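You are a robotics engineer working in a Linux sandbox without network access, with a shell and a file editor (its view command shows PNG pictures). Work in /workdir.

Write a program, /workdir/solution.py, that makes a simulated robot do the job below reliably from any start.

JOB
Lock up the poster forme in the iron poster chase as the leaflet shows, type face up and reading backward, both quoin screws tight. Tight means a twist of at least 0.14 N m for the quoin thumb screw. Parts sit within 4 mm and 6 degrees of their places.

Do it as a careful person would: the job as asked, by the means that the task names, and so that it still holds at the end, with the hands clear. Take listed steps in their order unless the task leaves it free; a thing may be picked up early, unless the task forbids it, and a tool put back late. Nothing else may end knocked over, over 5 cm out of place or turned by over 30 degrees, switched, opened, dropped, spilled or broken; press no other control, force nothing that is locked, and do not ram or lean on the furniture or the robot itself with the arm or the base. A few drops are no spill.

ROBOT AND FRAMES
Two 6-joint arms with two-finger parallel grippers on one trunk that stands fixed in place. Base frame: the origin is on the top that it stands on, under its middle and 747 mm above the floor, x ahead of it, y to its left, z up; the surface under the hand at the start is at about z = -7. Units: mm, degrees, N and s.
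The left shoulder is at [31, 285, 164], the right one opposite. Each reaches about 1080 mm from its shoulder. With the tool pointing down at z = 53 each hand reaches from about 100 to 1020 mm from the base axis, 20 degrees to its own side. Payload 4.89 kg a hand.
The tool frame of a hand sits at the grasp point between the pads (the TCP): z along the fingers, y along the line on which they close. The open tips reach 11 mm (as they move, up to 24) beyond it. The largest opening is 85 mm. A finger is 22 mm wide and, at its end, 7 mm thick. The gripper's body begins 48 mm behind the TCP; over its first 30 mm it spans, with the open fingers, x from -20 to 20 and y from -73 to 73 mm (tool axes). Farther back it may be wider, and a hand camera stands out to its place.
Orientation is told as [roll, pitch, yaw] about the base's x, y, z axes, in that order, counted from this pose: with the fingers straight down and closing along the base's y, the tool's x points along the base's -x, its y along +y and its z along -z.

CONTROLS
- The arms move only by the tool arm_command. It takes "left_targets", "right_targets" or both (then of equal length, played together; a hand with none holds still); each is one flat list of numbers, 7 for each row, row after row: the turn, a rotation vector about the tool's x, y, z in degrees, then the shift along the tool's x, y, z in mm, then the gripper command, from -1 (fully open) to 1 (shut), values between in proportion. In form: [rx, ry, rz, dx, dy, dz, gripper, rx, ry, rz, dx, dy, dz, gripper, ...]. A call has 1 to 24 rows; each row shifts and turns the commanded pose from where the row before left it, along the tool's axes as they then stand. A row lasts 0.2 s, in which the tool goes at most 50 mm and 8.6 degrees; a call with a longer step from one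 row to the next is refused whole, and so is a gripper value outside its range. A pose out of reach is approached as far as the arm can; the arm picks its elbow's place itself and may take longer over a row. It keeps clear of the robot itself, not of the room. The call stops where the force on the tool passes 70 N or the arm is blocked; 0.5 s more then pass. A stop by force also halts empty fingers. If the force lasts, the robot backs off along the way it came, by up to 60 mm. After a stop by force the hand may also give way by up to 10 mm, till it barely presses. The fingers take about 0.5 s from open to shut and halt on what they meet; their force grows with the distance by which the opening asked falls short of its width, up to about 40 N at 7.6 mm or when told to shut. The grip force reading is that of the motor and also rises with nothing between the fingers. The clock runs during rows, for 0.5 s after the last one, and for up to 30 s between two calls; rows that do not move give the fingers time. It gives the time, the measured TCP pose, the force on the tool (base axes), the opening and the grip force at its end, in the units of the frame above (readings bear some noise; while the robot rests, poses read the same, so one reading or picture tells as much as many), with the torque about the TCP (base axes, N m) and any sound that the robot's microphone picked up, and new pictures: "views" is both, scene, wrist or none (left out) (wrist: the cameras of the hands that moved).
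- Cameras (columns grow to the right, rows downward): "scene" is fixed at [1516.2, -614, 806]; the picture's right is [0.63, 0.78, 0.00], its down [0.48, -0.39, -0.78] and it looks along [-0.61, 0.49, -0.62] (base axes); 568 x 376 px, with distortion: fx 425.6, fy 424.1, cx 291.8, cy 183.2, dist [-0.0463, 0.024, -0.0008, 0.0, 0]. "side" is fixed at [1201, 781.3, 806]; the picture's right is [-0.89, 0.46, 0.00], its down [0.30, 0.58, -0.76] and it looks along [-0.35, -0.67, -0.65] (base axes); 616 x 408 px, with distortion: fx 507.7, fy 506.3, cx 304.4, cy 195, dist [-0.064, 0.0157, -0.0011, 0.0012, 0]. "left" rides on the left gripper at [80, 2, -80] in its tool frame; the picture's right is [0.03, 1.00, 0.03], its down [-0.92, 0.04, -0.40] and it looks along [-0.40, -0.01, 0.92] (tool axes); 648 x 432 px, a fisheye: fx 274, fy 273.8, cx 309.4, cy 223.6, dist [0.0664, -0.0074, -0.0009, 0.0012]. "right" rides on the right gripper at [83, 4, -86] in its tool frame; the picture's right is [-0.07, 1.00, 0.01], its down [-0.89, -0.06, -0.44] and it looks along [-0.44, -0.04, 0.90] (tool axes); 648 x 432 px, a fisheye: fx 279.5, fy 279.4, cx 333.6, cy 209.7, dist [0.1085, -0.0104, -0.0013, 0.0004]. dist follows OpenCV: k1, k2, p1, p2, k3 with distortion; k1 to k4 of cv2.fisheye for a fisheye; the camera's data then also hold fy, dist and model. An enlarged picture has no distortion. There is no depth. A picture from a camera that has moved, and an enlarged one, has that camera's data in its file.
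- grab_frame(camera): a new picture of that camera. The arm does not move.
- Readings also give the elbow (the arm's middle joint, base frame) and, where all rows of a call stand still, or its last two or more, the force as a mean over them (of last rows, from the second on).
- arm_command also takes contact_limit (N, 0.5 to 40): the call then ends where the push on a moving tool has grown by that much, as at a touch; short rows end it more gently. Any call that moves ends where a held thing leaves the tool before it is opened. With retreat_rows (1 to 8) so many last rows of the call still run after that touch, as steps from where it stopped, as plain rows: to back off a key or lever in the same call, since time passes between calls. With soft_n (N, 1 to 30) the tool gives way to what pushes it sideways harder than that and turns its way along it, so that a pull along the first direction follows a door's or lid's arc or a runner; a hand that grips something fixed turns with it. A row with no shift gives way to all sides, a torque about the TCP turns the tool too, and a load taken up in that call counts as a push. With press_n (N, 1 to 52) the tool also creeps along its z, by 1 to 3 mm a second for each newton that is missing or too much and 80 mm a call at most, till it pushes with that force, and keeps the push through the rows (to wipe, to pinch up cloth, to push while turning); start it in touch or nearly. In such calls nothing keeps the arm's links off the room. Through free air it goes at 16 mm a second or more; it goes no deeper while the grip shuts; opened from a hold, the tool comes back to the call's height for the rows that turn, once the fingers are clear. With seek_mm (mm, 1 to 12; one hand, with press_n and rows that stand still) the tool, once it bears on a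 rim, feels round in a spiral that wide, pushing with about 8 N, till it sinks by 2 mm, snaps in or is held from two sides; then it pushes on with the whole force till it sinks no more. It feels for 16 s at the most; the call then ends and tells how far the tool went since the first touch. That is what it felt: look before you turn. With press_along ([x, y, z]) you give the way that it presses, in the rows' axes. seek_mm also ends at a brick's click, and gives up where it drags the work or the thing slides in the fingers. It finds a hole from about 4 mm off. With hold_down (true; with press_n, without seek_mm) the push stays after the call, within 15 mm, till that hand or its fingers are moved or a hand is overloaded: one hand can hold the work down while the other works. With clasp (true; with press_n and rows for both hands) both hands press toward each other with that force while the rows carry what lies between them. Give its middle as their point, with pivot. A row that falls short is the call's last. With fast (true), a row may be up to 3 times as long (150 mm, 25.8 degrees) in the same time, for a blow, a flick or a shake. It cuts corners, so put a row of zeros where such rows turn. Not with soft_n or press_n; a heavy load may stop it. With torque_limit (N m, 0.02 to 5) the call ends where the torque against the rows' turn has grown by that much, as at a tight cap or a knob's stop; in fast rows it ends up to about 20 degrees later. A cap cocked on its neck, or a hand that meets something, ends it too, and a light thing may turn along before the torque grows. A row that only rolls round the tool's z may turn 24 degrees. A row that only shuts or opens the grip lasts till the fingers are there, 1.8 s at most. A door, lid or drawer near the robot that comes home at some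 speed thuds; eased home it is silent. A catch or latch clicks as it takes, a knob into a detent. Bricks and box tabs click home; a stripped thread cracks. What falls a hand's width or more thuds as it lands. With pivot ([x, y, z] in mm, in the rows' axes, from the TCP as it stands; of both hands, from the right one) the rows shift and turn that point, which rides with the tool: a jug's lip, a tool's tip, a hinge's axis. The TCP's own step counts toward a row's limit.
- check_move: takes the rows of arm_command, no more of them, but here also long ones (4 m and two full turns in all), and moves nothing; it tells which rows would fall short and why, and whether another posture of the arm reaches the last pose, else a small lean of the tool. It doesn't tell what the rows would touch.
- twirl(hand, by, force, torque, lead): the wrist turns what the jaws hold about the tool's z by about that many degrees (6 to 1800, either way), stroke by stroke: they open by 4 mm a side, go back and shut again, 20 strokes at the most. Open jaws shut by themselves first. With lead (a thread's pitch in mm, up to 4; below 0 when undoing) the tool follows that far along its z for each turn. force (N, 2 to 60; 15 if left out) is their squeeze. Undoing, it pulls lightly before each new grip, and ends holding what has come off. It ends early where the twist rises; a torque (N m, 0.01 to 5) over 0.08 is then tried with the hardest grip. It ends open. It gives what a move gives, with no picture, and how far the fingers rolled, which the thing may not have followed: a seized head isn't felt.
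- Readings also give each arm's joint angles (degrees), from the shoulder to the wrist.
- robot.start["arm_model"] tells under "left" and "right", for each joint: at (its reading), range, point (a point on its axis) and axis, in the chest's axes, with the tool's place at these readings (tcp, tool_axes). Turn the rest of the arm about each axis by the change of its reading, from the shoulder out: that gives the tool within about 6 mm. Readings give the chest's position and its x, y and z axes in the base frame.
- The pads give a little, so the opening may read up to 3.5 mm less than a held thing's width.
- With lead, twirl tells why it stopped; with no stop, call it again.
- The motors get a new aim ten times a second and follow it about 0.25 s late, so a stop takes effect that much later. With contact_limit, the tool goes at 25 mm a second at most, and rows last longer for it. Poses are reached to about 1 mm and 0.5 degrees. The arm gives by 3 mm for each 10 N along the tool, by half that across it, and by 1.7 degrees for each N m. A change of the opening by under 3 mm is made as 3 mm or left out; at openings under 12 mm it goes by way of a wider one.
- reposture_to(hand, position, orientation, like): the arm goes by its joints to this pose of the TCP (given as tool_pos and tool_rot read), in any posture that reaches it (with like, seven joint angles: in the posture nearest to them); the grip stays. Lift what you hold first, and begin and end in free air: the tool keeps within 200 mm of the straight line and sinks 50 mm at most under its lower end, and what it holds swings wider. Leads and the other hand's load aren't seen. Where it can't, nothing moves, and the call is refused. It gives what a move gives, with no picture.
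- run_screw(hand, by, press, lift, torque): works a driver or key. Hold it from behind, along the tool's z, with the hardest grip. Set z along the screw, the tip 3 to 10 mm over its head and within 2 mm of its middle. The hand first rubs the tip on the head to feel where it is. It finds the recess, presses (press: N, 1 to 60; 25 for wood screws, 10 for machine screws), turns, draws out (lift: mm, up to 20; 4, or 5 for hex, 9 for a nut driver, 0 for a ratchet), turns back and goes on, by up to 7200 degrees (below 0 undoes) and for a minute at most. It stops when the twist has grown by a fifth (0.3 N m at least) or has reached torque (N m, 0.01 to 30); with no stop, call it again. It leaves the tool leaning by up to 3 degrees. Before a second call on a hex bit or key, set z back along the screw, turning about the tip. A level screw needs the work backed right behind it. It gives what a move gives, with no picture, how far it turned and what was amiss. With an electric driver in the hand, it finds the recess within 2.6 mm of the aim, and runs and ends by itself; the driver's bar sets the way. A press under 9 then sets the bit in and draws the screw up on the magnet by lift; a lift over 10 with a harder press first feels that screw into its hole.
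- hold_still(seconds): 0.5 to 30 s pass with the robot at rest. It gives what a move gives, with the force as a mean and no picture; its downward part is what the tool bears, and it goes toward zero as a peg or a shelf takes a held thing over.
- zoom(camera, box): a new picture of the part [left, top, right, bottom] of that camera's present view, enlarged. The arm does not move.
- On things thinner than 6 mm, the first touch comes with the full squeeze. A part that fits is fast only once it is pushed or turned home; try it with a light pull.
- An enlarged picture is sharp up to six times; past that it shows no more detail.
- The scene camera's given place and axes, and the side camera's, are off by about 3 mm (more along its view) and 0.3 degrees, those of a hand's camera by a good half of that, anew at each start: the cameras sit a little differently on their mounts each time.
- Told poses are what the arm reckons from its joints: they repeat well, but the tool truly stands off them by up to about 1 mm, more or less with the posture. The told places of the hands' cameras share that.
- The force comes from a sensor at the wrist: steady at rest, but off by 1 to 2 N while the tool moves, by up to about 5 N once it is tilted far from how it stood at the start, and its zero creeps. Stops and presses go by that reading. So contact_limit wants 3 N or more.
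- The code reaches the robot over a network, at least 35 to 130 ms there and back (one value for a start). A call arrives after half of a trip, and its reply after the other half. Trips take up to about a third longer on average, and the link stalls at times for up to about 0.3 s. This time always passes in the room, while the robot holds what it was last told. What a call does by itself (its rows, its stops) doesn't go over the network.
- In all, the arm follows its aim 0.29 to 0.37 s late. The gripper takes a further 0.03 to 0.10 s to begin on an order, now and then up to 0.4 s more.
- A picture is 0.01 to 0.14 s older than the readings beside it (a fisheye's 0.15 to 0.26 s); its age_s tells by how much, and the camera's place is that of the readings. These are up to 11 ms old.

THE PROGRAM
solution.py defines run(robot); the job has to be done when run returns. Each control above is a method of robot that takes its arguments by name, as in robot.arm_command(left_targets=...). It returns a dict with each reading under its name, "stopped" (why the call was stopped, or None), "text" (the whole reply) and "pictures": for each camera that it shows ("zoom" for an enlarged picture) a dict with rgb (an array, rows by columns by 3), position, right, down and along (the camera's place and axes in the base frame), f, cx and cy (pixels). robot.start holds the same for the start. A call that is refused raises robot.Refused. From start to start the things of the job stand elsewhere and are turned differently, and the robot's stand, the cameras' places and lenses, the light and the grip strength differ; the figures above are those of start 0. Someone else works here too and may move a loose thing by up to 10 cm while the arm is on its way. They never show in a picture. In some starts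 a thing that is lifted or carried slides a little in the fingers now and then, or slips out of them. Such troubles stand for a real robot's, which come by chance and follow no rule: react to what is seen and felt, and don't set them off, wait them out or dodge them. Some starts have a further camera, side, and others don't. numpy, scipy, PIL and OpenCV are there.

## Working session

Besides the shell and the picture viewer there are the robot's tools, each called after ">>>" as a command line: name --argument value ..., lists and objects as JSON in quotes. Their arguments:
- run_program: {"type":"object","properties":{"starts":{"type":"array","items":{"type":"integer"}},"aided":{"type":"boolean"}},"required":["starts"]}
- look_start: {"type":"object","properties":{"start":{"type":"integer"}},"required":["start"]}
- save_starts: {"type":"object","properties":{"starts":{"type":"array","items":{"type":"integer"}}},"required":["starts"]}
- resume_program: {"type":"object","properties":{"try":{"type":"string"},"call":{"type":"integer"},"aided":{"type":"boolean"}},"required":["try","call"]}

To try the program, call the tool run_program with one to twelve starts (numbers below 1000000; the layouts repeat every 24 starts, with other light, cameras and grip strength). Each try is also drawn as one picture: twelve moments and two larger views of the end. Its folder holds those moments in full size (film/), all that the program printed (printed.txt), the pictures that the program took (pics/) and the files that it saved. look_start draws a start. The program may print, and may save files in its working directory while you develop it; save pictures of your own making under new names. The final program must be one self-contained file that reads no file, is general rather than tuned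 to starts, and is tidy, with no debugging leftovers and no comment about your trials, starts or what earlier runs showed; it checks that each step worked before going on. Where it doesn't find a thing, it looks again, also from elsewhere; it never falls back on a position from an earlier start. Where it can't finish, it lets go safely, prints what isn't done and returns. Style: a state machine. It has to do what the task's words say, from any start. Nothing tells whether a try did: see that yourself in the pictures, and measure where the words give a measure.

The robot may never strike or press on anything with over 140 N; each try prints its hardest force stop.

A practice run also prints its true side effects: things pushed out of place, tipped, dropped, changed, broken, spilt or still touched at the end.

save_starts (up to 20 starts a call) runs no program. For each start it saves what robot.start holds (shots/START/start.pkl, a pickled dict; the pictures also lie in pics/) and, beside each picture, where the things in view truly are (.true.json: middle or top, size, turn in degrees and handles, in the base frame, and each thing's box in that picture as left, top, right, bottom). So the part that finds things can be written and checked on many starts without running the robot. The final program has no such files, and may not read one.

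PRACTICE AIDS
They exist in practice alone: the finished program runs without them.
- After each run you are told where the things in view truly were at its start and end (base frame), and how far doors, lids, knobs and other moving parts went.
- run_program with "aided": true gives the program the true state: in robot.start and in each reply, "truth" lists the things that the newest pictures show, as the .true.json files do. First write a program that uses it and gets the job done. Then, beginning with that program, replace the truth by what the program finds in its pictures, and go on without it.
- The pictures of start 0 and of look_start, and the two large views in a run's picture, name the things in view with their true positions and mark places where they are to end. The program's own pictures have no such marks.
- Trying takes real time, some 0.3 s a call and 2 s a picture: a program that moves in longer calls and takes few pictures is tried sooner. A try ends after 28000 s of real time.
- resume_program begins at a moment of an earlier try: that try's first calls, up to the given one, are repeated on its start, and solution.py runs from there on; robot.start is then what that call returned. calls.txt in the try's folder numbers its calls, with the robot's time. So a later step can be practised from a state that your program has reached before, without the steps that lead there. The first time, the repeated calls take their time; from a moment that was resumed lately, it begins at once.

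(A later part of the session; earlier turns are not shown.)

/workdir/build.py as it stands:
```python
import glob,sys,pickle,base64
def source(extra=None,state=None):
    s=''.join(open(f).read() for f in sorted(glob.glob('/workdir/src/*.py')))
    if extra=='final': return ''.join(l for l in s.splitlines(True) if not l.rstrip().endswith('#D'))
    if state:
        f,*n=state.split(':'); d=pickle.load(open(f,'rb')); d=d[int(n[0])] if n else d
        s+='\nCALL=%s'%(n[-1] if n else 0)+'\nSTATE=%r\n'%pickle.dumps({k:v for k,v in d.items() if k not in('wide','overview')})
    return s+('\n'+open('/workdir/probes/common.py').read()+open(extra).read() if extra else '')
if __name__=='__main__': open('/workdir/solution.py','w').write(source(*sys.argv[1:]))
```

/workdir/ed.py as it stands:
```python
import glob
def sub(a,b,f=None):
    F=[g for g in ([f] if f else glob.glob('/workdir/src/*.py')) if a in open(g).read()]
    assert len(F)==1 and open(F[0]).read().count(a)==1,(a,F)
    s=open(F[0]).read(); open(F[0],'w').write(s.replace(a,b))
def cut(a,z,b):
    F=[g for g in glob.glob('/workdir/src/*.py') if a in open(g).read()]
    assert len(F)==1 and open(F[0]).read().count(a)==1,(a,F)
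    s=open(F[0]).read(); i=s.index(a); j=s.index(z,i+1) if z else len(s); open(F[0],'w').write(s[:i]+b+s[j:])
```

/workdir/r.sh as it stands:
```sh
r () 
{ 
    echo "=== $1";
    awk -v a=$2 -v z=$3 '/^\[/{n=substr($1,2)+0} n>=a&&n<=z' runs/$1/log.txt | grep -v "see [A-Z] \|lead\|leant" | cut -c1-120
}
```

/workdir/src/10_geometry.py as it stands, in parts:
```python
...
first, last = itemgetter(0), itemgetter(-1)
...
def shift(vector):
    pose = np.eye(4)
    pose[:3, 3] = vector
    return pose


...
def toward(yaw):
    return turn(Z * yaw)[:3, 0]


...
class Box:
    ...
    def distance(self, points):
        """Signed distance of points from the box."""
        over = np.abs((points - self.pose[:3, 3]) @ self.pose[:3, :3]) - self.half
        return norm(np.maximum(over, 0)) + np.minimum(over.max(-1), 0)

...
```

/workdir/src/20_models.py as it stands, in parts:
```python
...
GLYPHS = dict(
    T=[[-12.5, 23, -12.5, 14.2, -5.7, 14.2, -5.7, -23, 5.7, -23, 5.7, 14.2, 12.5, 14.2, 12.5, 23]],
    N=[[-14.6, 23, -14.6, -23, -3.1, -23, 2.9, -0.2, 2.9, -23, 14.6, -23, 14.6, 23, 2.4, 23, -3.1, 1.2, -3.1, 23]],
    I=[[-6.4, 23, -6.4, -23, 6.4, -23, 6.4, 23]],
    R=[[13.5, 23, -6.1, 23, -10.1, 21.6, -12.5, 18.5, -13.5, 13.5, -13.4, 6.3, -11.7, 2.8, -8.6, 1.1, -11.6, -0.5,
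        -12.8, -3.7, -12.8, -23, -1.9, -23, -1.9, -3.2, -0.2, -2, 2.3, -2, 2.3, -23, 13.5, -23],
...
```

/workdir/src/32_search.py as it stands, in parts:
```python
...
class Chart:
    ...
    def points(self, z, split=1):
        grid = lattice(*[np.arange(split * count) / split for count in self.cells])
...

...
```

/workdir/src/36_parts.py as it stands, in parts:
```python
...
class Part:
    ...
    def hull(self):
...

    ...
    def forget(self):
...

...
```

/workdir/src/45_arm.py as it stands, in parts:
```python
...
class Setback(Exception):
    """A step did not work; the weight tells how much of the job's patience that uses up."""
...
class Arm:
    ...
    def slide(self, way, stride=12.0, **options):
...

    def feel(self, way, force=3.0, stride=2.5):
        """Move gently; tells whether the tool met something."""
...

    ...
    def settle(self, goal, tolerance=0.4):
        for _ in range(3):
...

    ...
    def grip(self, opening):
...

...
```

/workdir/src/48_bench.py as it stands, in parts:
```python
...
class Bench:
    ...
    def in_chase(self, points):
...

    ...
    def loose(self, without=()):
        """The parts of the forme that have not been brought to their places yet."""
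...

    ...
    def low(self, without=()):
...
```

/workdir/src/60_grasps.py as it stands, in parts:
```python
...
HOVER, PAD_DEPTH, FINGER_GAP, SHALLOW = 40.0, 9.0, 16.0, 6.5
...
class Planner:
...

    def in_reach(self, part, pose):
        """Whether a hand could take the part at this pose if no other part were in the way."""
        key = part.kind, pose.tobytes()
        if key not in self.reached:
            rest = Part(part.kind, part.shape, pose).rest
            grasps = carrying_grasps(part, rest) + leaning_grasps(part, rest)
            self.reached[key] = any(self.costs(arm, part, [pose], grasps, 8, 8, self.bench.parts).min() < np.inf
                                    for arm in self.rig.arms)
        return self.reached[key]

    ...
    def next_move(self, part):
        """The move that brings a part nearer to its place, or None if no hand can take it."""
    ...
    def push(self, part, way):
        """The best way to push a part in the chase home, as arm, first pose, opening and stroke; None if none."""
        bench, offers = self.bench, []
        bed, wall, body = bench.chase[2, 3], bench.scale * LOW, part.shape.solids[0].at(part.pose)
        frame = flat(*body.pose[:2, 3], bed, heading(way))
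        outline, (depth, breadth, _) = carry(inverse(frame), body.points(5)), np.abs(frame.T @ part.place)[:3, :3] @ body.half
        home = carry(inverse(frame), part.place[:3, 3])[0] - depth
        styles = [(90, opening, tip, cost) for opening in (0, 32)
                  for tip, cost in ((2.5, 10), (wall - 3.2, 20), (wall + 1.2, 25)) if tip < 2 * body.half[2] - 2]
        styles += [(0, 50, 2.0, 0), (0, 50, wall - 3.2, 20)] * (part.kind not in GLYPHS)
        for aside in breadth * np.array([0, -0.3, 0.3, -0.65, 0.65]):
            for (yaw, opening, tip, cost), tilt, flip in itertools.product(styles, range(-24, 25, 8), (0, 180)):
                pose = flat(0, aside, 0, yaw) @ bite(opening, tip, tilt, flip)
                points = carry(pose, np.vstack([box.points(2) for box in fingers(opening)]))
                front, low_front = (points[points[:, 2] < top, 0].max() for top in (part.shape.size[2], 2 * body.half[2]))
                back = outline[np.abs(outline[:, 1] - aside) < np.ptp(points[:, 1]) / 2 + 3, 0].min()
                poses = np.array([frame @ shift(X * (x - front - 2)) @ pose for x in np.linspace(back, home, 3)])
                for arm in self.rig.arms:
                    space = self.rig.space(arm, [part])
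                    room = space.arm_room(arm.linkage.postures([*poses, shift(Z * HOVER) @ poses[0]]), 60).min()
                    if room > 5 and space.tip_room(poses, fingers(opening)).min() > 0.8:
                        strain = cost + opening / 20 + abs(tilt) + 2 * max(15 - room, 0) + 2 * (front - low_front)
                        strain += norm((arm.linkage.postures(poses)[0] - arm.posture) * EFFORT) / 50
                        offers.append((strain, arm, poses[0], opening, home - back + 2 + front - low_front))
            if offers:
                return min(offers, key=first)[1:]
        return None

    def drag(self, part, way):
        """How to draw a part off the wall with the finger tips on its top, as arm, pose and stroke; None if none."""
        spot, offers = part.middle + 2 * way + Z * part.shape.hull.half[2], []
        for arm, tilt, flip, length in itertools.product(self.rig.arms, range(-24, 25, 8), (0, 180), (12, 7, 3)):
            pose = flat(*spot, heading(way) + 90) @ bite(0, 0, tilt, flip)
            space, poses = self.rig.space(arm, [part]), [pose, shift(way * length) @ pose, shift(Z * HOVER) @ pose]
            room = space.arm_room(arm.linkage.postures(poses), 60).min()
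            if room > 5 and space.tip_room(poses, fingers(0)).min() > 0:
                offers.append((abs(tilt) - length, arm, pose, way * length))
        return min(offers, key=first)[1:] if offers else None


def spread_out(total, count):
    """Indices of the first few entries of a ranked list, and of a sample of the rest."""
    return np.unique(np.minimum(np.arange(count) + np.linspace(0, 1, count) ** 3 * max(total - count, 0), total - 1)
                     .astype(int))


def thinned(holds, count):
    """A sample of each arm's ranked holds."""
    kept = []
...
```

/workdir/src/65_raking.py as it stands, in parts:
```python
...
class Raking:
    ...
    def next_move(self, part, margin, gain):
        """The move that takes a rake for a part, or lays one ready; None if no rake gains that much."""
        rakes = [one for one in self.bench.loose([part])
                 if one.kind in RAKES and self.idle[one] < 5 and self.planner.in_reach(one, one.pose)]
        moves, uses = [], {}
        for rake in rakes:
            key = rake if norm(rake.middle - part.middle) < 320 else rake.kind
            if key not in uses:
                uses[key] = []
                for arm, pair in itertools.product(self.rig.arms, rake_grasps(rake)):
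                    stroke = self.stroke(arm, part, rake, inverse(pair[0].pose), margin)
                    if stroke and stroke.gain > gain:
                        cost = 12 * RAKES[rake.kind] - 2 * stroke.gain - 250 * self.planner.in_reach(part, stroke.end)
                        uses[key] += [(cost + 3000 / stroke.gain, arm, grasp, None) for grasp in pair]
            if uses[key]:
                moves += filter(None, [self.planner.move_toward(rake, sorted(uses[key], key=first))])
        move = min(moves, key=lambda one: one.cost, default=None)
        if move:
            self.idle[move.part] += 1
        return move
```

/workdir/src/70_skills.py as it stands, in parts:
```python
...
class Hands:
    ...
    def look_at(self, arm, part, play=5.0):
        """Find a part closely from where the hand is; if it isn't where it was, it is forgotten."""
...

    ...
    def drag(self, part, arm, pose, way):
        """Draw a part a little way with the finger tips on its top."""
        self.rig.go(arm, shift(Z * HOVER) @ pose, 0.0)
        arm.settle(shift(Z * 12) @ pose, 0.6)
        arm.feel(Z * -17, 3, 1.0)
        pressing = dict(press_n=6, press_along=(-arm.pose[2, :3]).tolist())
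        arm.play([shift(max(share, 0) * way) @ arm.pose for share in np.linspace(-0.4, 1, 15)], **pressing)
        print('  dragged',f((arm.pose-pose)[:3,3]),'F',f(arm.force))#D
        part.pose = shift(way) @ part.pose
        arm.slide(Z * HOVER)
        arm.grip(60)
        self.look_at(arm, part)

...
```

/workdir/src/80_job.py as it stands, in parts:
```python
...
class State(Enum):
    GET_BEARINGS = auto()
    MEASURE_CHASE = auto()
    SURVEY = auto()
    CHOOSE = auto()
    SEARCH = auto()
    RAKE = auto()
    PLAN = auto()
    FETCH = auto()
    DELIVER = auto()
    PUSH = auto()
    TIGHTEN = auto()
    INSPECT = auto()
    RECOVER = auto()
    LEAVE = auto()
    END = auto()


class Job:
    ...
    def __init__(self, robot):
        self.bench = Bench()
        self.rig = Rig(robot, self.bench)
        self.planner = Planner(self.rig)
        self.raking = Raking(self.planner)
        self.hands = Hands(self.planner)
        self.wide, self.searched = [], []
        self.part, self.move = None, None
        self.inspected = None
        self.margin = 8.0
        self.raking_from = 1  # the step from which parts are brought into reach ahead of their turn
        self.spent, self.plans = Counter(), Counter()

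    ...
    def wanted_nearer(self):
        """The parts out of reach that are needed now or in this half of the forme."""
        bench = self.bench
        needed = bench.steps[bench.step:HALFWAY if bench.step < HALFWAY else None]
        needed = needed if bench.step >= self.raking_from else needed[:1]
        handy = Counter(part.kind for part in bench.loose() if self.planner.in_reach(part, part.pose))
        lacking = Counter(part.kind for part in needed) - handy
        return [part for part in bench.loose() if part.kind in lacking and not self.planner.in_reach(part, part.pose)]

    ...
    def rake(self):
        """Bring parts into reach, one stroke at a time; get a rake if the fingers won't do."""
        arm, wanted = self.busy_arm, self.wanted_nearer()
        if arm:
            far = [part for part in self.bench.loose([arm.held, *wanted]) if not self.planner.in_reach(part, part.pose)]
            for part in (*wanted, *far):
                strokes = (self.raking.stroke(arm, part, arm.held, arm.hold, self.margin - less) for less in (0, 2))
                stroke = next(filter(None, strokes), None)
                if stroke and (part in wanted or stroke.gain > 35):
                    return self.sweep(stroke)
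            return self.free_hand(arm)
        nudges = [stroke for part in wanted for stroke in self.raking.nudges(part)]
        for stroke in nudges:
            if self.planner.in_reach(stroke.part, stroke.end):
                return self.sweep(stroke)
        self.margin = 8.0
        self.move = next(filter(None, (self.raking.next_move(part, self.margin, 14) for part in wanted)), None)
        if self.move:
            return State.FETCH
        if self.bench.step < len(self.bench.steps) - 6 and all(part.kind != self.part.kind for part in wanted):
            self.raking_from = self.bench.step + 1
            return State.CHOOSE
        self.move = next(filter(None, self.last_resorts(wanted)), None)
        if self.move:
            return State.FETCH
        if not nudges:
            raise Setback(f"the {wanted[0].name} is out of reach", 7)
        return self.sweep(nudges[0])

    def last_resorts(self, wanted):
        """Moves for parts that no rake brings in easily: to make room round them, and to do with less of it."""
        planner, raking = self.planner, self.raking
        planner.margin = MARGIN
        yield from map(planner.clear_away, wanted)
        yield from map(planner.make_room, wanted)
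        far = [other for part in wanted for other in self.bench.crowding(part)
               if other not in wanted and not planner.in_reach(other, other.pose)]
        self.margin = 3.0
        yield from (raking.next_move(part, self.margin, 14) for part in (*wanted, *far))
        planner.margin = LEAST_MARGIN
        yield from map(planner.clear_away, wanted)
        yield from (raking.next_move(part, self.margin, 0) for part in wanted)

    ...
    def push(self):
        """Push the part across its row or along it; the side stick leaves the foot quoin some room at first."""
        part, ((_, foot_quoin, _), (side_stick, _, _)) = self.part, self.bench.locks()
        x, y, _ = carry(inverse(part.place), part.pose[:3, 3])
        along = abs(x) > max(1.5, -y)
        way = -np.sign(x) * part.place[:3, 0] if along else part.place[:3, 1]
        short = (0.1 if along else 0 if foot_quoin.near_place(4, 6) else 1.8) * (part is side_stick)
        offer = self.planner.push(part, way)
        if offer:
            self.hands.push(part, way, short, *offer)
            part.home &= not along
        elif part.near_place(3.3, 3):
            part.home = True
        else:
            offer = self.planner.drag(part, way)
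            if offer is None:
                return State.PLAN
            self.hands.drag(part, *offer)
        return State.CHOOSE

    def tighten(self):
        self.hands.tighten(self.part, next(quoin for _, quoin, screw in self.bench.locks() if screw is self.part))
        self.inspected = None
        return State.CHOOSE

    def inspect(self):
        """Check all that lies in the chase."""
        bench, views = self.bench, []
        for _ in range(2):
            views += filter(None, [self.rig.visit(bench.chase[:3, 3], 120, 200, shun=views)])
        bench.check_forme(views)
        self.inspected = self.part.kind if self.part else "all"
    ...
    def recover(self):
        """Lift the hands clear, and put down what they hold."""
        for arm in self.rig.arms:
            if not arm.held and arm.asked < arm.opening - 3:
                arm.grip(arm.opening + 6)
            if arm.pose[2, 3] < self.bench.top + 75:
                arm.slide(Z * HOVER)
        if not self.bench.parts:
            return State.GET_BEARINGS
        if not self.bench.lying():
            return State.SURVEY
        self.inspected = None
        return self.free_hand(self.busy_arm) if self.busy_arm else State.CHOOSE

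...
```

```bash
cd /workdir && cat > e.py <<'E'
from ed import *
sub('''        styles += [(0, 50, 2.0, 0), (0, 50, wall - 3.2, 20)] * (part.kind not in GLYPHS)''',
'''        if part.kind not in GLYPHS:  # the fingers' flat sides push low down, so that a narrow part doesn't tip
            styles += [(0, 50, 2.0, -20), (0, 16, 2.0, -12), (25, 0, 2.0, -8), (-25, 0, 2.0, -8), (0, 50, wall - 3.2, 20)]''')
sub('''        """How to draw a part off the wall with the finger tips on its top, as arm, pose and stroke; None if none."""
        spot, offers = part.middle + 2 * way + Z * part.shape.hull.half[2], []''','''        """How to draw a part along with the finger tips on its top, as arm, pose and stroke; None if none."""
        spot, offers = part.middle + 2 * way + Z * np.ptp(part.hull.points(1e3)[:, 2]) / 2, []''')
sub('''        return min(offers, key=first)[1:] if offers else None

''','''        return min(offers, key=first)[1:] if offers else None

    def drag_clear(self, part):
        """The drag that best frees a part in the chase from the walls and its neighbours; None if there is none."""
        chase, outline = self.bench.chase, part.hull.points(10)
        beside = [box for box in self.bench.low([part]) if box.pose[2, 3] > chase[2, 3]]
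        ways = sorted((chase[:3, :3] @ toward(yaw) for yaw in range(0, 360, 45)),
                      key=lambda way: sum(np.exp(-box.distance(outline + 12 * way) / 6).sum() for box in beside))
        return next(filter(None, (self.drag(part, way) for way in ways[:3])), None)

''')
sub('''        arm.settle(shift(Z * 12) @ pose, 0.6)
        arm.feel(Z * -17, 3, 1.0)''','''        arm.settle(shift(Z * 22) @ pose, 0.6)
        arm.feel(Z * -27, 3, 1.2)''')
sub('''        arm.slide(Z * HOVER)
        arm.grip(60)
        self.look_at(arm, part)
''','''        arm.slide(Z * HOVER)
        arm.grip(60)
''')
sub('''            self.hands.drag(part, *offer)
        return State.CHOOSE
''','''            self.hands.drag(part, *offer)
            self.hands.look_at(offer[0], part)
        return State.CHOOSE

    def loosen(self):
        """Draw a part that is stuck in the chase clear, unless a second look at it comes first."""
        part = self.part
        self.stuck[part] += 1
        offer = self.planner.drag_clear(part) if self.stuck[part] > 1 or part.pose[2, 2] < 0.9 else None
        if offer:
            self.hands.drag(part, *offer)
        part.forget()
        raise Setback(f"the {part.name} is hard to take where it lies", 0.7)
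''')
sub('''    TIGHTEN = auto()''','''    LOOSEN = auto()
    TIGHTEN = auto()''')
sub('''self.spent, self.plans = Counter(), Counter()''','''self.spent, self.plans, self.stuck = Counter(), Counter(), Counter()''')
sub('''            if self.move:
                return State.FETCH
        self.move = self.planner.next_move(part)
''','''            if self.move:
                return State.FETCH
            if self.bench.in_chase(stray.middle) and self.stuck[stray] < 5:
                self.part = stray
                return State.LOOSEN
        self.move = self.planner.next_move(part)
        if self.move is None and self.bench.in_chase(part.middle):
            return State.LOOSEN
''')
sub('''        handy = Counter(part.kind for part in bench.loose() if self.planner.in_reach(part, part.pose))
        lacking = Counter(part.kind for part in needed) - handy
        return [part for part in bench.loose() if part.kind in lacking and not self.planner.in_reach(part, part.pose)]''',
'''        far = [part for part in bench.loose() if not (bench.in_chase(part.middle) or self.planner.in_reach(part))]
        lacking = Counter(part.kind for part in needed) - Counter(part.kind for part in bench.loose(far))
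        return [part for part in far if part.kind in lacking]''')
sub('''    def in_reach(self, part, pose):
        """Whether a hand could take the part at this pose if no other part were in the way."""
''','''    def in_reach(self, part, pose=None):
        """Whether a hand could take the part, where it lies or at a pose, if no other part were in the way."""
        pose = part.pose if pose is None else pose
''')
E
python e.py; sed -i 's/in_reach(part, part.pose)/in_reach(part)/; s/in_reach(other, other.pose)/in_reach(other)/; s/in_reach(one, one.pose)/in_reach(one)/' src/*.py; cat probes/short.py; python build.py probes/short.py runs/036_start213/S.pkl:611; source r.sh; r 036_start205 585 690 | grep -v "hold \|grip " | head -40; r 036_start199 270 300 | head -20
```

```text
def main(robot):
    job=Job(robot)
    if 'STATE' in globals(): restore(job,pickle.loads(STATE)); job.run(State.CHOOSE)
    else: job.run()

_note=note
def note(job,state):
    _note(job,state)
    if _n[0]>CALL+90 and state.name=='CHOOSE' and not job.busy_arm: raise Exception('enough')
=== 036_start205
[589] PUSH S t 957.6
  pushed False open 0 18.3 20.7 F 1.2 -0.5 1.1
[600] RAKE beech stick t 974.0
  quoin left 12 0 stage
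  see quoin 0.82 moved 0.0 -0.3 -0.1 at -99.5 -164.9
  lowered 35.7 off 0.9 0.7 35.7 F 0.4 -0.5 -0.4
Setback: something is in the way of the quoin.
[619] RECOVER beech stick t 1008.2
  lowered -2.7 off -0.4 0.0 -2.7 F 0.2 -0.4 -0.9
[630] RAKE beech stick t 1024.0
  quoin left 6 0 stage
  see quoin 0.73 moved 0.3 -0.1 0.0 at -78.6 -181.3
  lowered 36.2 off 0.1 0.3 36.2 F -0.7 -0.9 -0.9
Setback: something is in the way of the quoin.
[647] RECOVER beech stick t 1048.3
  lowered -2.7 off -0.0 0.2 -2.7 F 0.6 -0.1 -1.3
[658] RAKE beech stick t 1063.8
  quoin left 4 0 stage
  see quoin 0.79 moved 0.6 -0.4 0.0 at -78.5 -207.0
  lowered 36.4 off -0.4 -0.1 36.4 F 0.1 -0.1 0.7
Setback: something is in the way of the quoin.
[673] RECOVER beech stick t 1085.0
  lowered -3.6 off -0.3 -0.5 -3.6 F -0.5 -0.3 1.2
[684] RAKE beech stick t 1101.1
  quoin left 4 0 stage
  see quoin 0.78 moved -0.2 -0.2 0.0 at -78.1 -207.8
  lowered 0.5 off 0.4 0.2 0.5 F -1.6 -0.2 3.4
=== 036_start199
[279] PLAN rule t 408.1
  rule left 476 52 stage
  see rule 0.81 moved 0.3 -1.6 0.1 at 242.6 -54.9
  grip 11.3 11.2 38.0 err 0.1 -0.1 0.5 F -1.0 -0.6 0.2 lean 0
  hold 0.7 0.1 1.0 r -0.6 -2.5 -0.1 0.90 0.83 0.83
Setback: the left arm has no room where it is to go.
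[291] RECOVER rule t 428.2
  hold 0.2 -0.1 0.1 r 0.5 -0.2 -0.0 0.96 0.88 0.85
  lowered 3.4 off -0.4 -0.8 3.4 F -0.6 -0.8 -2.6
```

>>> resume_program --try "036_start213" --call 611

```text
start 213: the program ran to its end; ended at 1399 s after 94 calls; force stops 0; side effects: none; picture: runs/037_start213/film.png
truly, at the start (base frame, mm): poster letter p middle [1072.0, -89.0, 6.0], turned -85.0 degrees; poster letter r middle [755.0, -176.0, 6.0], turned 26.0 degrees; poster letter i middle [999.0, -101.0, 6.0], turned 68.0 degrees; poster letter n middle [739.0, -435.0, 6.0], turned 49.0 degrees; poster letter t middle [911.0, -373.0, 6.0], turned -62.0 degrees; poster letter s middle [950.0, -33.0, 6.0], turned 70.0 degrees; poster letter a middle [786.0, -84.0, 6.0], turned -99.0 degrees; poster letter l middle [906.0, -111.0, 6.0], turned 139.0 degrees; poster letter e middle [729.0, -270.0, 6.0], turned 74.0 degrees; beech furniture stick middle [759.0, 356.0, 2.0], turned -89.0 degrees; beech furniture stick middle [974.0, 78.0, 2.0], turned -85.0 degrees; brass rule middle [802.0, 285.0, 6.0], turned 87.0 degrees; red side stick middle [697.0, 464.0, 2.0], turned 98.0 degrees; steel quoin middle [877.0, 294.0, 6.0], turned -93.0 degrees; steel quoin middle [841.0, -283.0, 6.0], turned -34.0 degrees; quoin thumb screw middle [847.0, 393.0, 7.0], turned -158.0 degrees
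truly, at the end (base frame, mm): poster letter p middle [744.0, 105.0, 17.0], turned 92.0 degrees; poster letter r middle [745.0, 77.0, 17.0], turned 92.0 degrees; poster letter i middle [746.0, 55.0, 17.0], turned 92.0 degrees; poster letter n middle [747.0, 32.0, 17.0], turned 92.0 degrees; poster letter t middle [748.0, 3.0, 17.0], turned 92.0 degrees; poster letter s middle [950.0, -33.0, 6.0], turned 70.0 degrees; poster letter a middle [786.0, -84.0, 6.0], turned -99.0 degrees; poster letter l middle [906.0, -111.0, 6.0], turned 139.0 degrees; poster letter e middle [729.0, -270.0, 6.0], turned 74.0 degrees; beech furniture stick middle [715.0, 54.0, 13.0], turned -88.0 degrees; beech furniture stick middle [974.0, 78.0, 2.0], turned -85.0 degrees; brass rule middle [780.0, 56.0, 16.0], turned -88.0 degrees; red side stick middle [714.0, -137.0, 2.0], turned 122.0 degrees; steel quoin middle [856.0, 284.0, 6.0], turned -118.0 degrees; steel quoin middle [841.0, -283.0, 6.0], turned -34.0 degrees; quoin thumb screw middle [847.0, 393.0, 7.0], turned -158.0 degrees
EXC Exception('enough')
```

```bash
cd /workdir && ls && wc -l src/* && cat r.sh && cat build.py
```

```text
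build.py
cardlib.py
cards.pkl
cards2.pkl
ch.pkl
dev.py
dv.py
e.py
ed.py
fit2.py
glyph.pkl
kin0.py
lean.pkl
lib0.py
mkworlds.py
model_fit.py
mont.py
off.py
parts.pkl
pics
pl.py
plot_layouts.py
poly.pkl
probes
r.sh
refine_glyph.py
runs
sb.sh
shots
show.py
solution.py
src
start0
sweeps.pkl
t.py
t1.py
t1.txt
t2.py
t_job.py
t_job.txt
t_lean.py
t_lean2.py
t_plan.py
t_rake.py
t_reach.py
t_scr.py
t_survey.py
t_sw.py
t_sw2.py
t_sw3.py
t_top.py
t_tops.py
trace.py
v
worlds.pkl
worlds_old.pkl
   126 src/10_geometry.py
   144 src/20_models.py
   113 src/30_views.py
   106 src/32_search.py
    89 src/34_fixtures.py
   218 src/36_parts.py
   205 src/40_kinematics.py
   134 src/45_arm.py
   191 src/48_bench.py
   109 src/50_rig.py
   420 src/60_grasps.py
   194 src/65_raking.py
   249 src/70_skills.py
   389 src/80_job.py
  2687 total
r () 
{ 
    echo "=== $1";
    awk -v a=$2 -v z=$3 '/^\[/{n=substr($1,2)+0} n>=a&&n<=z' runs/$1/log.txt | grep -v "see [A-Z] \|lead\|leant" | cut -c1-120
}
import glob,sys,pickle,base64
def source(extra=None,state=None):
    s=''.join(open(f).read() for f in sorted(glob.glob('/workdir/src/*.py')))
    if extra=='final': return ''.join(l for l in s.splitlines(True) if not l.rstrip().endswith('#D'))
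    if state:
        f,*n=state.split(':'); d=pickle.load(open(f,'rb')); d=d[int(n[0])] if n else d
        s+='\nCALL=%s'%(n[-1] if n else 0)+'\nSTATE=%r\n'%pickle.dumps({k:v for k,v in d.items() if k not in('wide','overview')})
    return s+('\n'+open('/workdir/probes/common.py').read()+open(extra).read() if extra else '')
if __name__=='__main__': open('/workdir/solution.py','w').write(source(*sys.argv[1:]))
```

```bash
cd /workdir && source r.sh; r 037_start213 611 720 | cut -c1-260 | head -150
```

```text
=== 037_start213
[615] SEARCH rule t 1171.0
  found 772 56 12 92 0.00
[621] PLAN rule t 1181.6
[621] LOOSEN rule t 1181.6
  dragged 12.3 -0.1 -4.1 F -0.7 1.0 0.0
Setback: the rule is hard to take where it lies.
[628] RECOVER rule t 1208.1
[628] SEARCH rule t 1208.1
  found 791 56 12 -88 0.00
[635] PLAN rule t 1220.8
[635] LOOSEN rule t 1220.8
  dragged 11.2 -0.3 -0.4 F -0.1 1.2 2.6
Setback: the rule is hard to take where it lies.
[643] RECOVER rule t 1244.5
[643] SEARCH rule t 1244.5
  found 791 56 12 -88 0.00
[650] PLAN rule t 1257.1
[650] LOOSEN rule t 1257.1
  dragged 12.0 -0.2 -1.1 F -0.3 0.7 2.8
Setback: the rule is hard to take where it lies.
[658] RECOVER rule t 1280.7
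[658] SEARCH rule t 1280.7
  found 791 56 12 -88 0.00
[665] PLAN rule t 1293.4
[665] LOOSEN rule t 1293.4
Setback: the rule is hard to take where it lies.
[665] RECOVER rule t 1293.4
[665] SEARCH rule t 1293.4
  found 772 56 12 92 0.00
[671] PLAN rule t 1307.9
[671] LOOSEN rule t 1307.9
  dragged 12.1 -0.3 -3.6 F -0.6 0.0 0.3
Setback: the rule is hard to take where it lies.
[679] RECOVER rule t 1329.3
[679] SEARCH rule t 1329.3
  found 791 56 12 -88 0.00
[686] PLAN rule t 1341.6
[686] LOOSEN rule t 1341.6
  dragged 11.8 -0.2 -1.1 F -0.5 0.2 1.5
Setback: the rule is hard to take where it lies.
[692] RECOVER rule t 1363.7
[692] SEARCH rule t 1363.7
  found 791 56 12 -88 0.00
[699] PLAN rule t 1376.0
[699] LOOSEN rule t 1376.0
  dragged 11.8 -0.2 -0.9 F -0.5 -0.4 1.9
Setback: the rule is hard to take where it lies.
[705] RECOVER rule t 1398.6
Traceback (most recent call last):
  File "solution.py", line 2710, in run
    try: main(robot)
         ~~~~^^^^^^^
  File "solution.py", line 2737, in main
    if 'STATE' in globals(): restore(job,pickle.loads(STATE)); job.run(State.CHOOSE)
                                                               ~~~~~~~^^^^^^^^^^^^^^
  File "solution.py", line 2346, in run
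    note(self,state)#D
    ~~~~^^^^^^^^^^^^
  File "solution.py", line 2743, in note
    if _n[0]>CALL+90 and state.name=='CHOOSE' and not job.busy_arm: raise Exception('enough')
                                                                    ^^^^^^^^^^^^^^^^^^^^^^^^^
Exception: enough
```

```bash
cd /workdir && cat src/10_geometry.py src/20_models.py src/30_views.py
```

```text
import itertools
from collections import Counter
from contextlib import suppress
from dataclasses import dataclass, replace
from enum import Enum, auto
from functools import cached_property
from operator import itemgetter

import cv2
import numpy as np
from scipy.sparse.csgraph import dijkstra
from scipy.spatial import cKDTree
from scipy.spatial.distance import cdist
from scipy.spatial.transform import Rotation

# ----------------------------------------------------------------------------
# Frames and boxes. A pose is a 4 x 4 matrix; units are mm and degrees.
# ----------------------------------------------------------------------------
X, Y, Z = np.eye(3)
inverse = np.linalg.inv
first, last = itemgetter(0), itemgetter(-1)


def norm(vectors):
    return np.linalg.norm(vectors, axis=-1)


def unit(vectors):
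    return vectors / (norm(vectors)[..., None] + 1e-12)


def wrap(angle, period=360.0):
    return (angle + period / 2) % period - period / 2


def shift(vector):
    pose = np.eye(4)
    pose[:3, 3] = vector
    return pose


def turn(vector):
    pose = np.eye(4)
    pose[:3, :3] = cv2.Rodrigues(np.radians(np.asarray(vector, float)))[0]
    return pose


def flat(x, y, z, yaw=0.0):
    return shift([x, y, z]) @ turn(Z * yaw)


def flats(x, y, z, yaw):
    """Many level poses at once."""
    x, y, z, cos, sin, zero = np.broadcast_arrays(x, y, z, np.cos(np.radians(yaw)), np.sin(np.radians(yaw)), 0)
    entries = [cos, -sin, zero, x, sin, cos, zero, y, zero, zero, zero + 1, z, zero, zero, zero, zero + 1]
    return np.stack(entries, -1).reshape(*x.shape, 4, 4)


def carry(pose, points):
    return np.asarray(points, float) @ pose[:3, :3].T + pose[:3, 3]


def heading(vector):
    return np.degrees(np.arctan2(vector[..., 1], vector[..., 0]))


def toward(yaw):
    return turn(Z * yaw)[:3, 0]


def turn_between(one, other):
    """The rotation vector from one pose to another, in the first one's axes."""
    return Rotation.from_matrix(one[:3, :3].T @ other[:3, :3]).as_rotvec(degrees=True)


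def lattice(*axes):
    return np.stack(np.meshgrid(*axes, indexing="ij"), -1)


@dataclass
class Box:
    pose: np.ndarray
    half: np.ndarray

    @staticmethod
    def between(low, high):
        low, high = np.array(low, float), np.array(high, float)
        return Box(shift((low + high) / 2), np.abs(high - low) / 2)

    @staticmethod
    def standing(length, width, bottom, top):
        return Box.between([-length / 2, -width / 2, bottom], [length / 2, width / 2, top])

    def at(self, pose):
        return Box(pose @ self.pose, self.half)

    def grown(self, margin):
        return Box(self.pose, np.maximum(self.half + margin, 0.1))

    def distance(self, points):
        """Signed distance of points from the box."""
        over = np.abs((points - self.pose[:3, 3]) @ self.pose[:3, :3]) - self.half
        return norm(np.maximum(over, 0)) + np.minimum(over.max(-1), 0)

    def meets(self, other):
        if other.distance(self.pose[:3, 3]) > norm(self.half):
            return False
        return bool(other.distance(self.points(5)).min() < 0)

    def hides(self, eye, points):
        """Which points are out of sight of the eye behind the box."""
        local = inverse(self.pose)
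        start = carry(local, points)
        ray = carry(local, eye) - start + 1e-9
        one, other = (-self.half + 0.05 - start) / ray, (self.half - 0.05 - start) / ray
        enter, leave = np.minimum(one, other).max(-1), np.maximum(one, other).min(-1)
        return (enter < leave) & (leave > 0) & (enter < 1)

    def points(self, spacing):
        axes = [np.linspace(-h, h, int(np.ceil(2 * h / spacing)) + 1) for h in self.half]
        return carry(self.pose, lattice(*axes).reshape(-1, 3))

    def edges(self):
        corners = self.points(3 * self.half.max())
        return [(corners[i], corners[i | bit]) for bit in (1, 2, 4) for i in range(8) if not i & bit]

# ----------------------------------------------------------------------------
# Shapes of the things, at their nominal size; z = 0 is where they stand
# ----------------------------------------------------------------------------
class Shape:
    """Solid boxes, and points along the edges that show in a picture.

    The last edges may have `sides`: directions from which alone they show.
    """

    def __init__(self, solids, edges, sides=()):
        self.solids, self.edges = solids, np.array(edges, float)
        self.sides = np.vstack([np.zeros((len(edges) - len(sides), 3)), np.reshape(sides, (-1, 3))])
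        weights = np.minimum(norm(self.edges[:, 1] - self.edges[:, 0]), 50)
        ends = np.cumsum(weights)
        along = (np.arange(300) + 0.5) * ends[-1] / 300
        which = np.searchsorted(ends, along)
        spans = self.edges[which, 1] - self.edges[which, 0]
        self.tangents, self.facings = unit(spans), self.sides[which]
        self.points = self.edges[which, 1] - spans * ((ends[which] - along) / weights[which])[:, None]
        self.hull = Box.between(self.edges.min((0, 1)), self.edges.max((0, 1)))
        self.size = 2 * self.hull.half

    def scaled(self, scale):
        solids = [Box(shift((scale - 1) * box.pose[:3, 3]) @ box.pose, scale * box.half) for box in self.solids]
        return Shape(solids, scale * self.edges, self.sides)

    def at(self, pose):
        return Shape([box.at(pose) for box in self.solids], carry(pose, self.edges), self.sides @ pose[:3, :3].T)

    def upper_half(self):
        return Shape(self.solids, self.edges[self.edges[..., 2].min(1) > self.hull.pose[2, 3] - 1])


def loop(corners):
    return list(zip(corners, np.roll(corners, -1, 0)))


def rectangle(length, width, z, y=0.0):
    return loop(np.array([[-1, -1, 0], [1, -1, 0], [1, 1, 0], [-1, 1, 0]]) * [length / 2, width / 2, 0] + [0, y, z])


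def circle(radius, z):
    return loop([radius * toward(angle) + z * Z for angle in range(0, 360, 10)])


def drum(radius, bottom, top):
    return [Box.standing(1.88 * radius, 0.6 * radius, bottom, top).at(turn(Z * yaw)) for yaw in range(0, 180, 36)]


def boxy(*boxes, solids=(), edges=()):
    return Shape([*boxes, *solids], [*(edge for box in boxes for edge in box.edges()), *edges])


BODY, SHOULDER, TYPE_HIGH = 50.0, 20.0, 23.3
WIDTHS = dict(T=29.1, N=33.2, I=16.8, R=31.0, P=30.0, E=33.5, L=32.0, A=39.0, S=35.6)
GLYPHS = dict(
    T=[[-12.5, 23, -12.5, 14.2, -5.7, 14.2, -5.7, -23, 5.7, -23, 5.7, 14.2, 12.5, 14.2, 12.5, 23]],
    N=[[-14.6, 23, -14.6, -23, -3.1, -23, 2.9, -0.2, 2.9, -23, 14.6, -23, 14.6, 23, 2.4, 23, -3.1, 1.2, -3.1, 23]],
    I=[[-6.4, 23, -6.4, -23, 6.4, -23, 6.4, 23]],
    R=[[13.5, 23, -6.1, 23, -10.1, 21.6, -12.5, 18.5, -13.5, 13.5, -13.4, 6.3, -11.7, 2.8, -8.6, 1.1, -11.6, -0.5,
        -12.8, -3.7, -12.8, -23, -1.9, -23, -1.9, -3.2, -0.2, -2, 2.3, -2, 2.3, -23, 13.5, -23],
       [2.3, 14.6, -1.5, 14.6, -2.7, 13.3, -2.6, 7.7, -1.3, 6.2, 2.3, 6]],
    P=[[13, 23, -2.4, 23, -7.1, 22.1, -10.7, 19.2, -12.9, 13.9, -13, 5.3, -11, -1.5, -6.3, -4.6, 2.5, -5, 2.5, -23,
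        13, -23], [2.5, 14.7, -1, 14.4, -2.4, 12, -2.4, 6.4, -1.1, 3.9, 2.5, 3.4]],
    E=[[14.8, 23, -13.9, 23, -13.9, 14.2, 0.2, 14.2, 0.2, 5.2, -13.3, 5.2, -13.3, -3.5, 0.2, -3.5, 0.2, -14.1,
        -14.8, -14.1, -14.8, -23, 14.8, -23]],
    L=[[14, 23, 0.1, 23, 0.1, -15.2, -14, -15.2, -14, -23, 14, -23]],
    A=[[11.1, 23, -11.3, 23, -17.5, -23, -5.1, -23, -4.1, -15.6, 3.8, -15.6, 4.7, -23, 17.5, -23],
       [0, 17.6, 2.9, -8.2, -3.1, -8.2]],
    S=[[0.4, 23.2, -8.2, 21.9, -12.7, 18.9, -14.9, 14.4, -15.4, 9.7, -2.3, 9.7, -2.3, 14, 0.4, 15.1, 3.7, 13.4,
        2.5, 9.9, -8.6, 2.3, -13.2, -1.3, -15.8, -6.4, -15.6, -13.7, -12.8, -19.3, -7.6, -22.3, -0.1, -23.1,
        8, -21.9, 12.6, -19.4, 15.4, -14.6, 15.8, -5.7, 3.1, -5.7, 2.9, -13.4, 0.2, -15, -3.1, -13.6, -2.8, -8.4,
        -0.5, -5.3, 9.6, 1.7, 13.5, 4.9, 15.7, 9.9, 15.4, 15.2, 12.5, 19.8, 7.6, 22.3]])
LOW, BOSS_RADIUS, BOSS_TOP = 16.0, 7.5, 24.0
HEAD_RADIUS, STEM, SCREW_TOP, FREE_DEPTH, PITCH = 12.4, 13.5, 27.0, 6.9, 1.0
INSIDE, WALL, PLATE, PLATE_THICKNESS = np.array([179.6, 169.3]), 18.0, np.array([249.2, 234.8]), 12.0
CARD_WIDTH, CARD_DEPTH, CARD_SLANT, CARD_LEAN = 420.0, 194.0, 303.5, 30.2


def letter(name):
    """A letter's body, with the outline of its relief: the foot of its near walls and the top of its far ones."""
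    body, edges, sides = Box.standing(WIDTHS[name], BODY, 0, SHOULDER), [], []
    for index, flat_list in enumerate(GLYPHS[name]):
        outline = np.reshape(flat_list, (-1, 2)).astype(np.float32)
        sense = np.sign(cv2.contourArea(outline, oriented=True)) * (-1 if index else 1)
        for z, side in ((SHOULDER, sense), (TYPE_HIGH, -sense)):
            for one, other in loop(np.insert(outline, 2, z, 1)):
                edges.append((one, other))
                sides.append(side * np.cross(other - one, Z))
    return Shape([body], [*body.edges(), *edges], sides)


def chase():
    """The chase with its clamps, from the middle of its bed: x to the leaflet's right, y to the head."""
    (a, b), outside = INSIDE / 2, INSIDE + 2 * WALL
    walls = [Box.between([side * a, -b - WALL, 0], [side * (a + WALL), b + WALL, LOW]) for side in (-1, 1)]
    walls += [Box.between([-a, side * b, 0], [a, side * (b + WALL), LOW]) for side in (-1, 1)]
    walls += [Box.between([side * (a + WALL), y - 11, 0], [side * (a + WALL + 16), y + 11, 14])
              for side in (-1, 1) for y in (-60, 60)]
    edges = [*rectangle(*(INSIDE + 0.1), 1.3), *rectangle(*(INSIDE + 0.7), LOW), *rectangle(*(outside - 0.5), LOW),
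             *rectangle(*PLATE, 0)]
    return Shape([*walls, Box.standing(*PLATE, -PLATE_THICKNESS, 0)], edges)


def card():
    """A standing card, from the middle of its lower edge; it leans toward x."""
    face = Box.standing(0.5, CARD_WIDTH, 0, CARD_SLANT).at(shift(3.5 * Z) @ turn(Y * CARD_LEAN))
    foot = Box.standing(CARD_DEPTH, CARD_WIDTH, 0, 3.5).at(shift(X * CARD_DEPTH / 2))
    struts = [Box.between([-40, y - 4, 0], [0, y + 4, 200]).at(shift(X * CARD_DEPTH) @ turn(Y * -24))
              for y in (-126, 126)]
    edges = loop(face.points(1e3)[[0, 1, 3, 2]]) + loop(foot.points(1e3)[[3, 7, 5, 1]])[:3]
    return Shape([face, foot, *struts], edges)


SHAPES = {
    **{name: letter(name) for name in GLYPHS},
    "beech stick": boxy(Box.standing(141.2, 17, 0, LOW)),
    "side stick": boxy(Box.standing(167.3, 16, 0, LOW)),
    "rule": boxy(Box.standing(141.2, 12, 0, SHOULDER), edges=rectangle(141.2, 4, TYPE_HIGH)[1::2]),
    "quoin": boxy(Box.standing(140, 20, 0, LOW), solids=drum(BOSS_RADIUS, LOW, BOSS_TOP),
                  edges=circle(BOSS_RADIUS, BOSS_TOP) + circle(3.35, BOSS_TOP)),
    "screw": Shape([*drum(HEAD_RADIUS, STEM, SCREW_TOP), Box.standing(4, 4, 0, STEM)],
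                   circle(HEAD_RADIUS, SCREW_TOP) + circle(HEAD_RADIUS, STEM) + circle(3, 0)
                   + [([x, 0, STEM], [x, 0, SCREW_TOP]) for x in (-HEAD_RADIUS, HEAD_RADIUS)]
                   + [([x, 0, 0], [x, 0, STEM]) for x in (-3, 3)]),
    "block": boxy(Box.standing(93.5, 35.6, 0, 21)),
}
CHASE, CARD = chase(), card()

# The turns that lay a thing on each face on which it can rest, upright first
FACES = {
    **{name: [0 * X, 90 * Y, -90 * Y, 180 * Y, 90 * X, -90 * X] for name in GLYPHS},
    "beech stick": [0 * X], "side stick": [0 * X], "rule": [0 * X, 90 * X], "quoin": [0 * X, 90 * X],
    "screw": [0 * X, 55 * X, 90 * X, 180 * X], "block": [0 * X, 90 * X],
}
# The least and the most redness and yellowness of each material
TINTS = {
    "black ink": [(-0.2, -0.2), (0.22, 0.2)], "red ink": [(0.25, -0.2), (2, 0.3)], "wood": [(-0.1, 0.12), (0.5, 1)],
    "beech stick": [(-0.08, 0.03), (0.2, 0.28)], "side stick": [(0.3, -0.2), (2, 0.3)],
    "rule": [(-0.1, 0.17), (0.5, 2)], "quoin": [(-0.4, -0.4), (0.1, 0.06)],
    "screw": [(-0.05, 0.12), (0.6, 2)], "block": [(-0.08, 0.05), (0.3, 0.5)],
}



# ----------------------------------------------------------------------------
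# Pictures, and fitting the edges of a shape to them
# ----------------------------------------------------------------------------
class View:
    """A picture with its camera; `screens` are boxes that stand in the way."""

    def __init__(self, picture, screens=()):
        self.picture = picture
        self.rgb = picture["rgb"].astype(np.float32)
        self.size = np.array(self.rgb.shape[1::-1])
        self.told = np.eye(4)
        self.told[:3] = np.column_stack([picture[key] for key in ("right", "down", "along", "position")])
        self.pose = self.told
        self.arm, self.tool = None, None
        self.screens = list(screens)

    @property
    def eye(self):
        return self.pose[:3, 3]

    def project(self, points):
        lens = self.picture
        x, y, z = np.moveaxis((points - self.eye) @ self.pose[:3, :3], -1, 0)
        if lens.get("model") == "fisheye":
            radius = np.hypot(x, y) + 1e-9
            angle = np.arctan2(radius, z)
            stretch = angle * np.polyval([*lens["dist"][3::-1], 1], angle ** 2) / radius
            x, y = x * stretch, y * stretch
        else:
            x, y = x / np.maximum(z, 1e-3), y / np.maximum(z, 1e-3)
            if "dist" in lens:
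                k1, k2, p1, p2 = lens["dist"][:4]
                square = np.minimum(x * x + y * y, 2)
                stretch = 1 + k1 * square + k2 * square ** 2
                x, y = (x * stretch + 2 * p1 * x * y + p2 * (square + 2 * x * x),
                        y * stretch + 2 * p2 * x * y + p1 * (square + 2 * y * y))
        return np.stack([lens["cx"] + lens["f"] * x, lens["cy"] + lens.get("fy", lens["f"]) * y], -1)

    def frames(self, points, border=3):
        pixels = self.project(points)
        return ((pixels > border) & (pixels < self.size - 1 - border)).all(-1)

    def sees(self, points, screens=()):
        seen = self.frames(points)
        for box in (*self.screens, *screens):
            seen &= ~box.hides(self.eye, points)
        return seen

    def colours(self, pixels):
        grid = np.clip(pixels, -1e4, 1e4).astype(np.float32).reshape(len(pixels), -1, 2)
        found = cv2.remap(self.rgb, grid, None, cv2.INTER_LINEAR, borderMode=cv2.BORDER_REPLICATE)
        return found.reshape(*pixels.shape[:-1], 3)


def edge_profiles(view, pixels, normals, reach):
    """How much of a sharp edge there is at each half pixel along each normal, from 0 to 1."""
    steps = np.arange(-2 * reach - 2, 2 * reach + 3) / 2
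    lines = pixels[:, None] + normals[:, None] * steps[:, None]
    along = normals[:, None, ::-1] * [1, -1]
    colour = np.log(sum(view.colours(lines + k * along) for k in (-1, 0, 1)) / 3 + 40)
    change = colour[:, 4:] - colour[:, :-4]
    strength = norm(change - 0.8 * cv2.blur(change, (21, 1)))
    peak = cv2.dilate(strength, np.ones((1, 5), np.uint8)) + 1e-6
    return (strength / peak) ** 2 * peak ** 2 / (peak ** 2 + 0.08 ** 2) * (strength < 1.3 * norm(change))


def align(views, trace, tangents, spans, spreads=(), coarse=1.0):
    """Find the numbers for which the points `trace(numbers)` lie on the edges of the views.

    The first numbers are searched within their `spans`; further ones are only
    refined, from `coarse` pixels off, and held back by their `spreads`.
    Returns the numbers and each point's support.
    """
    scales = np.array([*spans, *spreads], float)
    numbers = np.zeros(len(scales))

    def pixels_at(values):
        return [view.project(points) for view, points in zip(views, trace(values))]

    pixels = pixels_at(numbers)
    normals = [unit(view.project(points + 0.1 * along) - here)[:, ::-1] * [1, -1]
               for view, points, along, here in zip(views, trace(numbers), tangents, pixels)]
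    slopes = np.column_stack([
        ((np.vstack(pixels_at(step)) - np.vstack(pixels)) * np.vstack(normals)).sum(1) / step.sum()
        for step in np.diag(scales / 100)])
    travel = np.abs(slopes[:, :len(spans)]) * spans
    reach = int(min(travel.sum(1).max(), 90) + 6 + 2 * coarse)
    profiles = np.vstack([edge_profiles(view, here, normal, reach)
                          for view, here, normal in zip(views, pixels, normals) if len(here)])
    offsets = np.arange(-2 * reach, 2 * reach + 1) / 2

    def read(table, moved):
        columns = np.clip(np.rint(2 * (moved + reach)), 0, 4 * reach).astype(np.int32)
        return table.ravel()[columns + np.arange(len(table), dtype=np.int32) * table.shape[1]]

    if len(spans):
        counts = np.clip(np.ceil(travel.max(0) / 1.5), 1, 10).astype(int)
        coarse = max(coarse, 0.5 * (travel.max(0) / counts).max())
        trials = lattice(*[np.linspace(-s, s, 2 * n + 1) for s, n in zip(spans, counts)])
        trials = trials.reshape(-1, len(spans)).astype(np.float32)
        widened = cv2.dilate(profiles, np.ones((1, 2 * int(1.5 * coarse) + 1), np.uint8))
        widened = cv2.GaussianBlur(widened, (0, 1), coarse)
        some = slice(None, None, max(1, len(profiles) // 150))
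        moved = trials @ slopes[some, :len(spans)].T.astype(np.float32)
        numbers[:len(spans)] = trials[read(widened[some], moved).sum(1).argmax()]
    for blur in np.geomspace(coarse, 0.7, 14):
        pull = profiles * np.exp(-0.5 * ((offsets - (slopes @ numbers)[:, None]) / blur) ** 2)
        mass = pull.sum(1) + 1e-9
        weighted = slopes.T * (mass / (mass + 1))
        numbers = np.linalg.solve(weighted @ slopes + np.diag(1 / scales ** 2), weighted @ (pull @ offsets / mass))
    return numbers, read(cv2.dilate(profiles, np.ones((1, 3), np.uint8)), slopes @ numbers)
```

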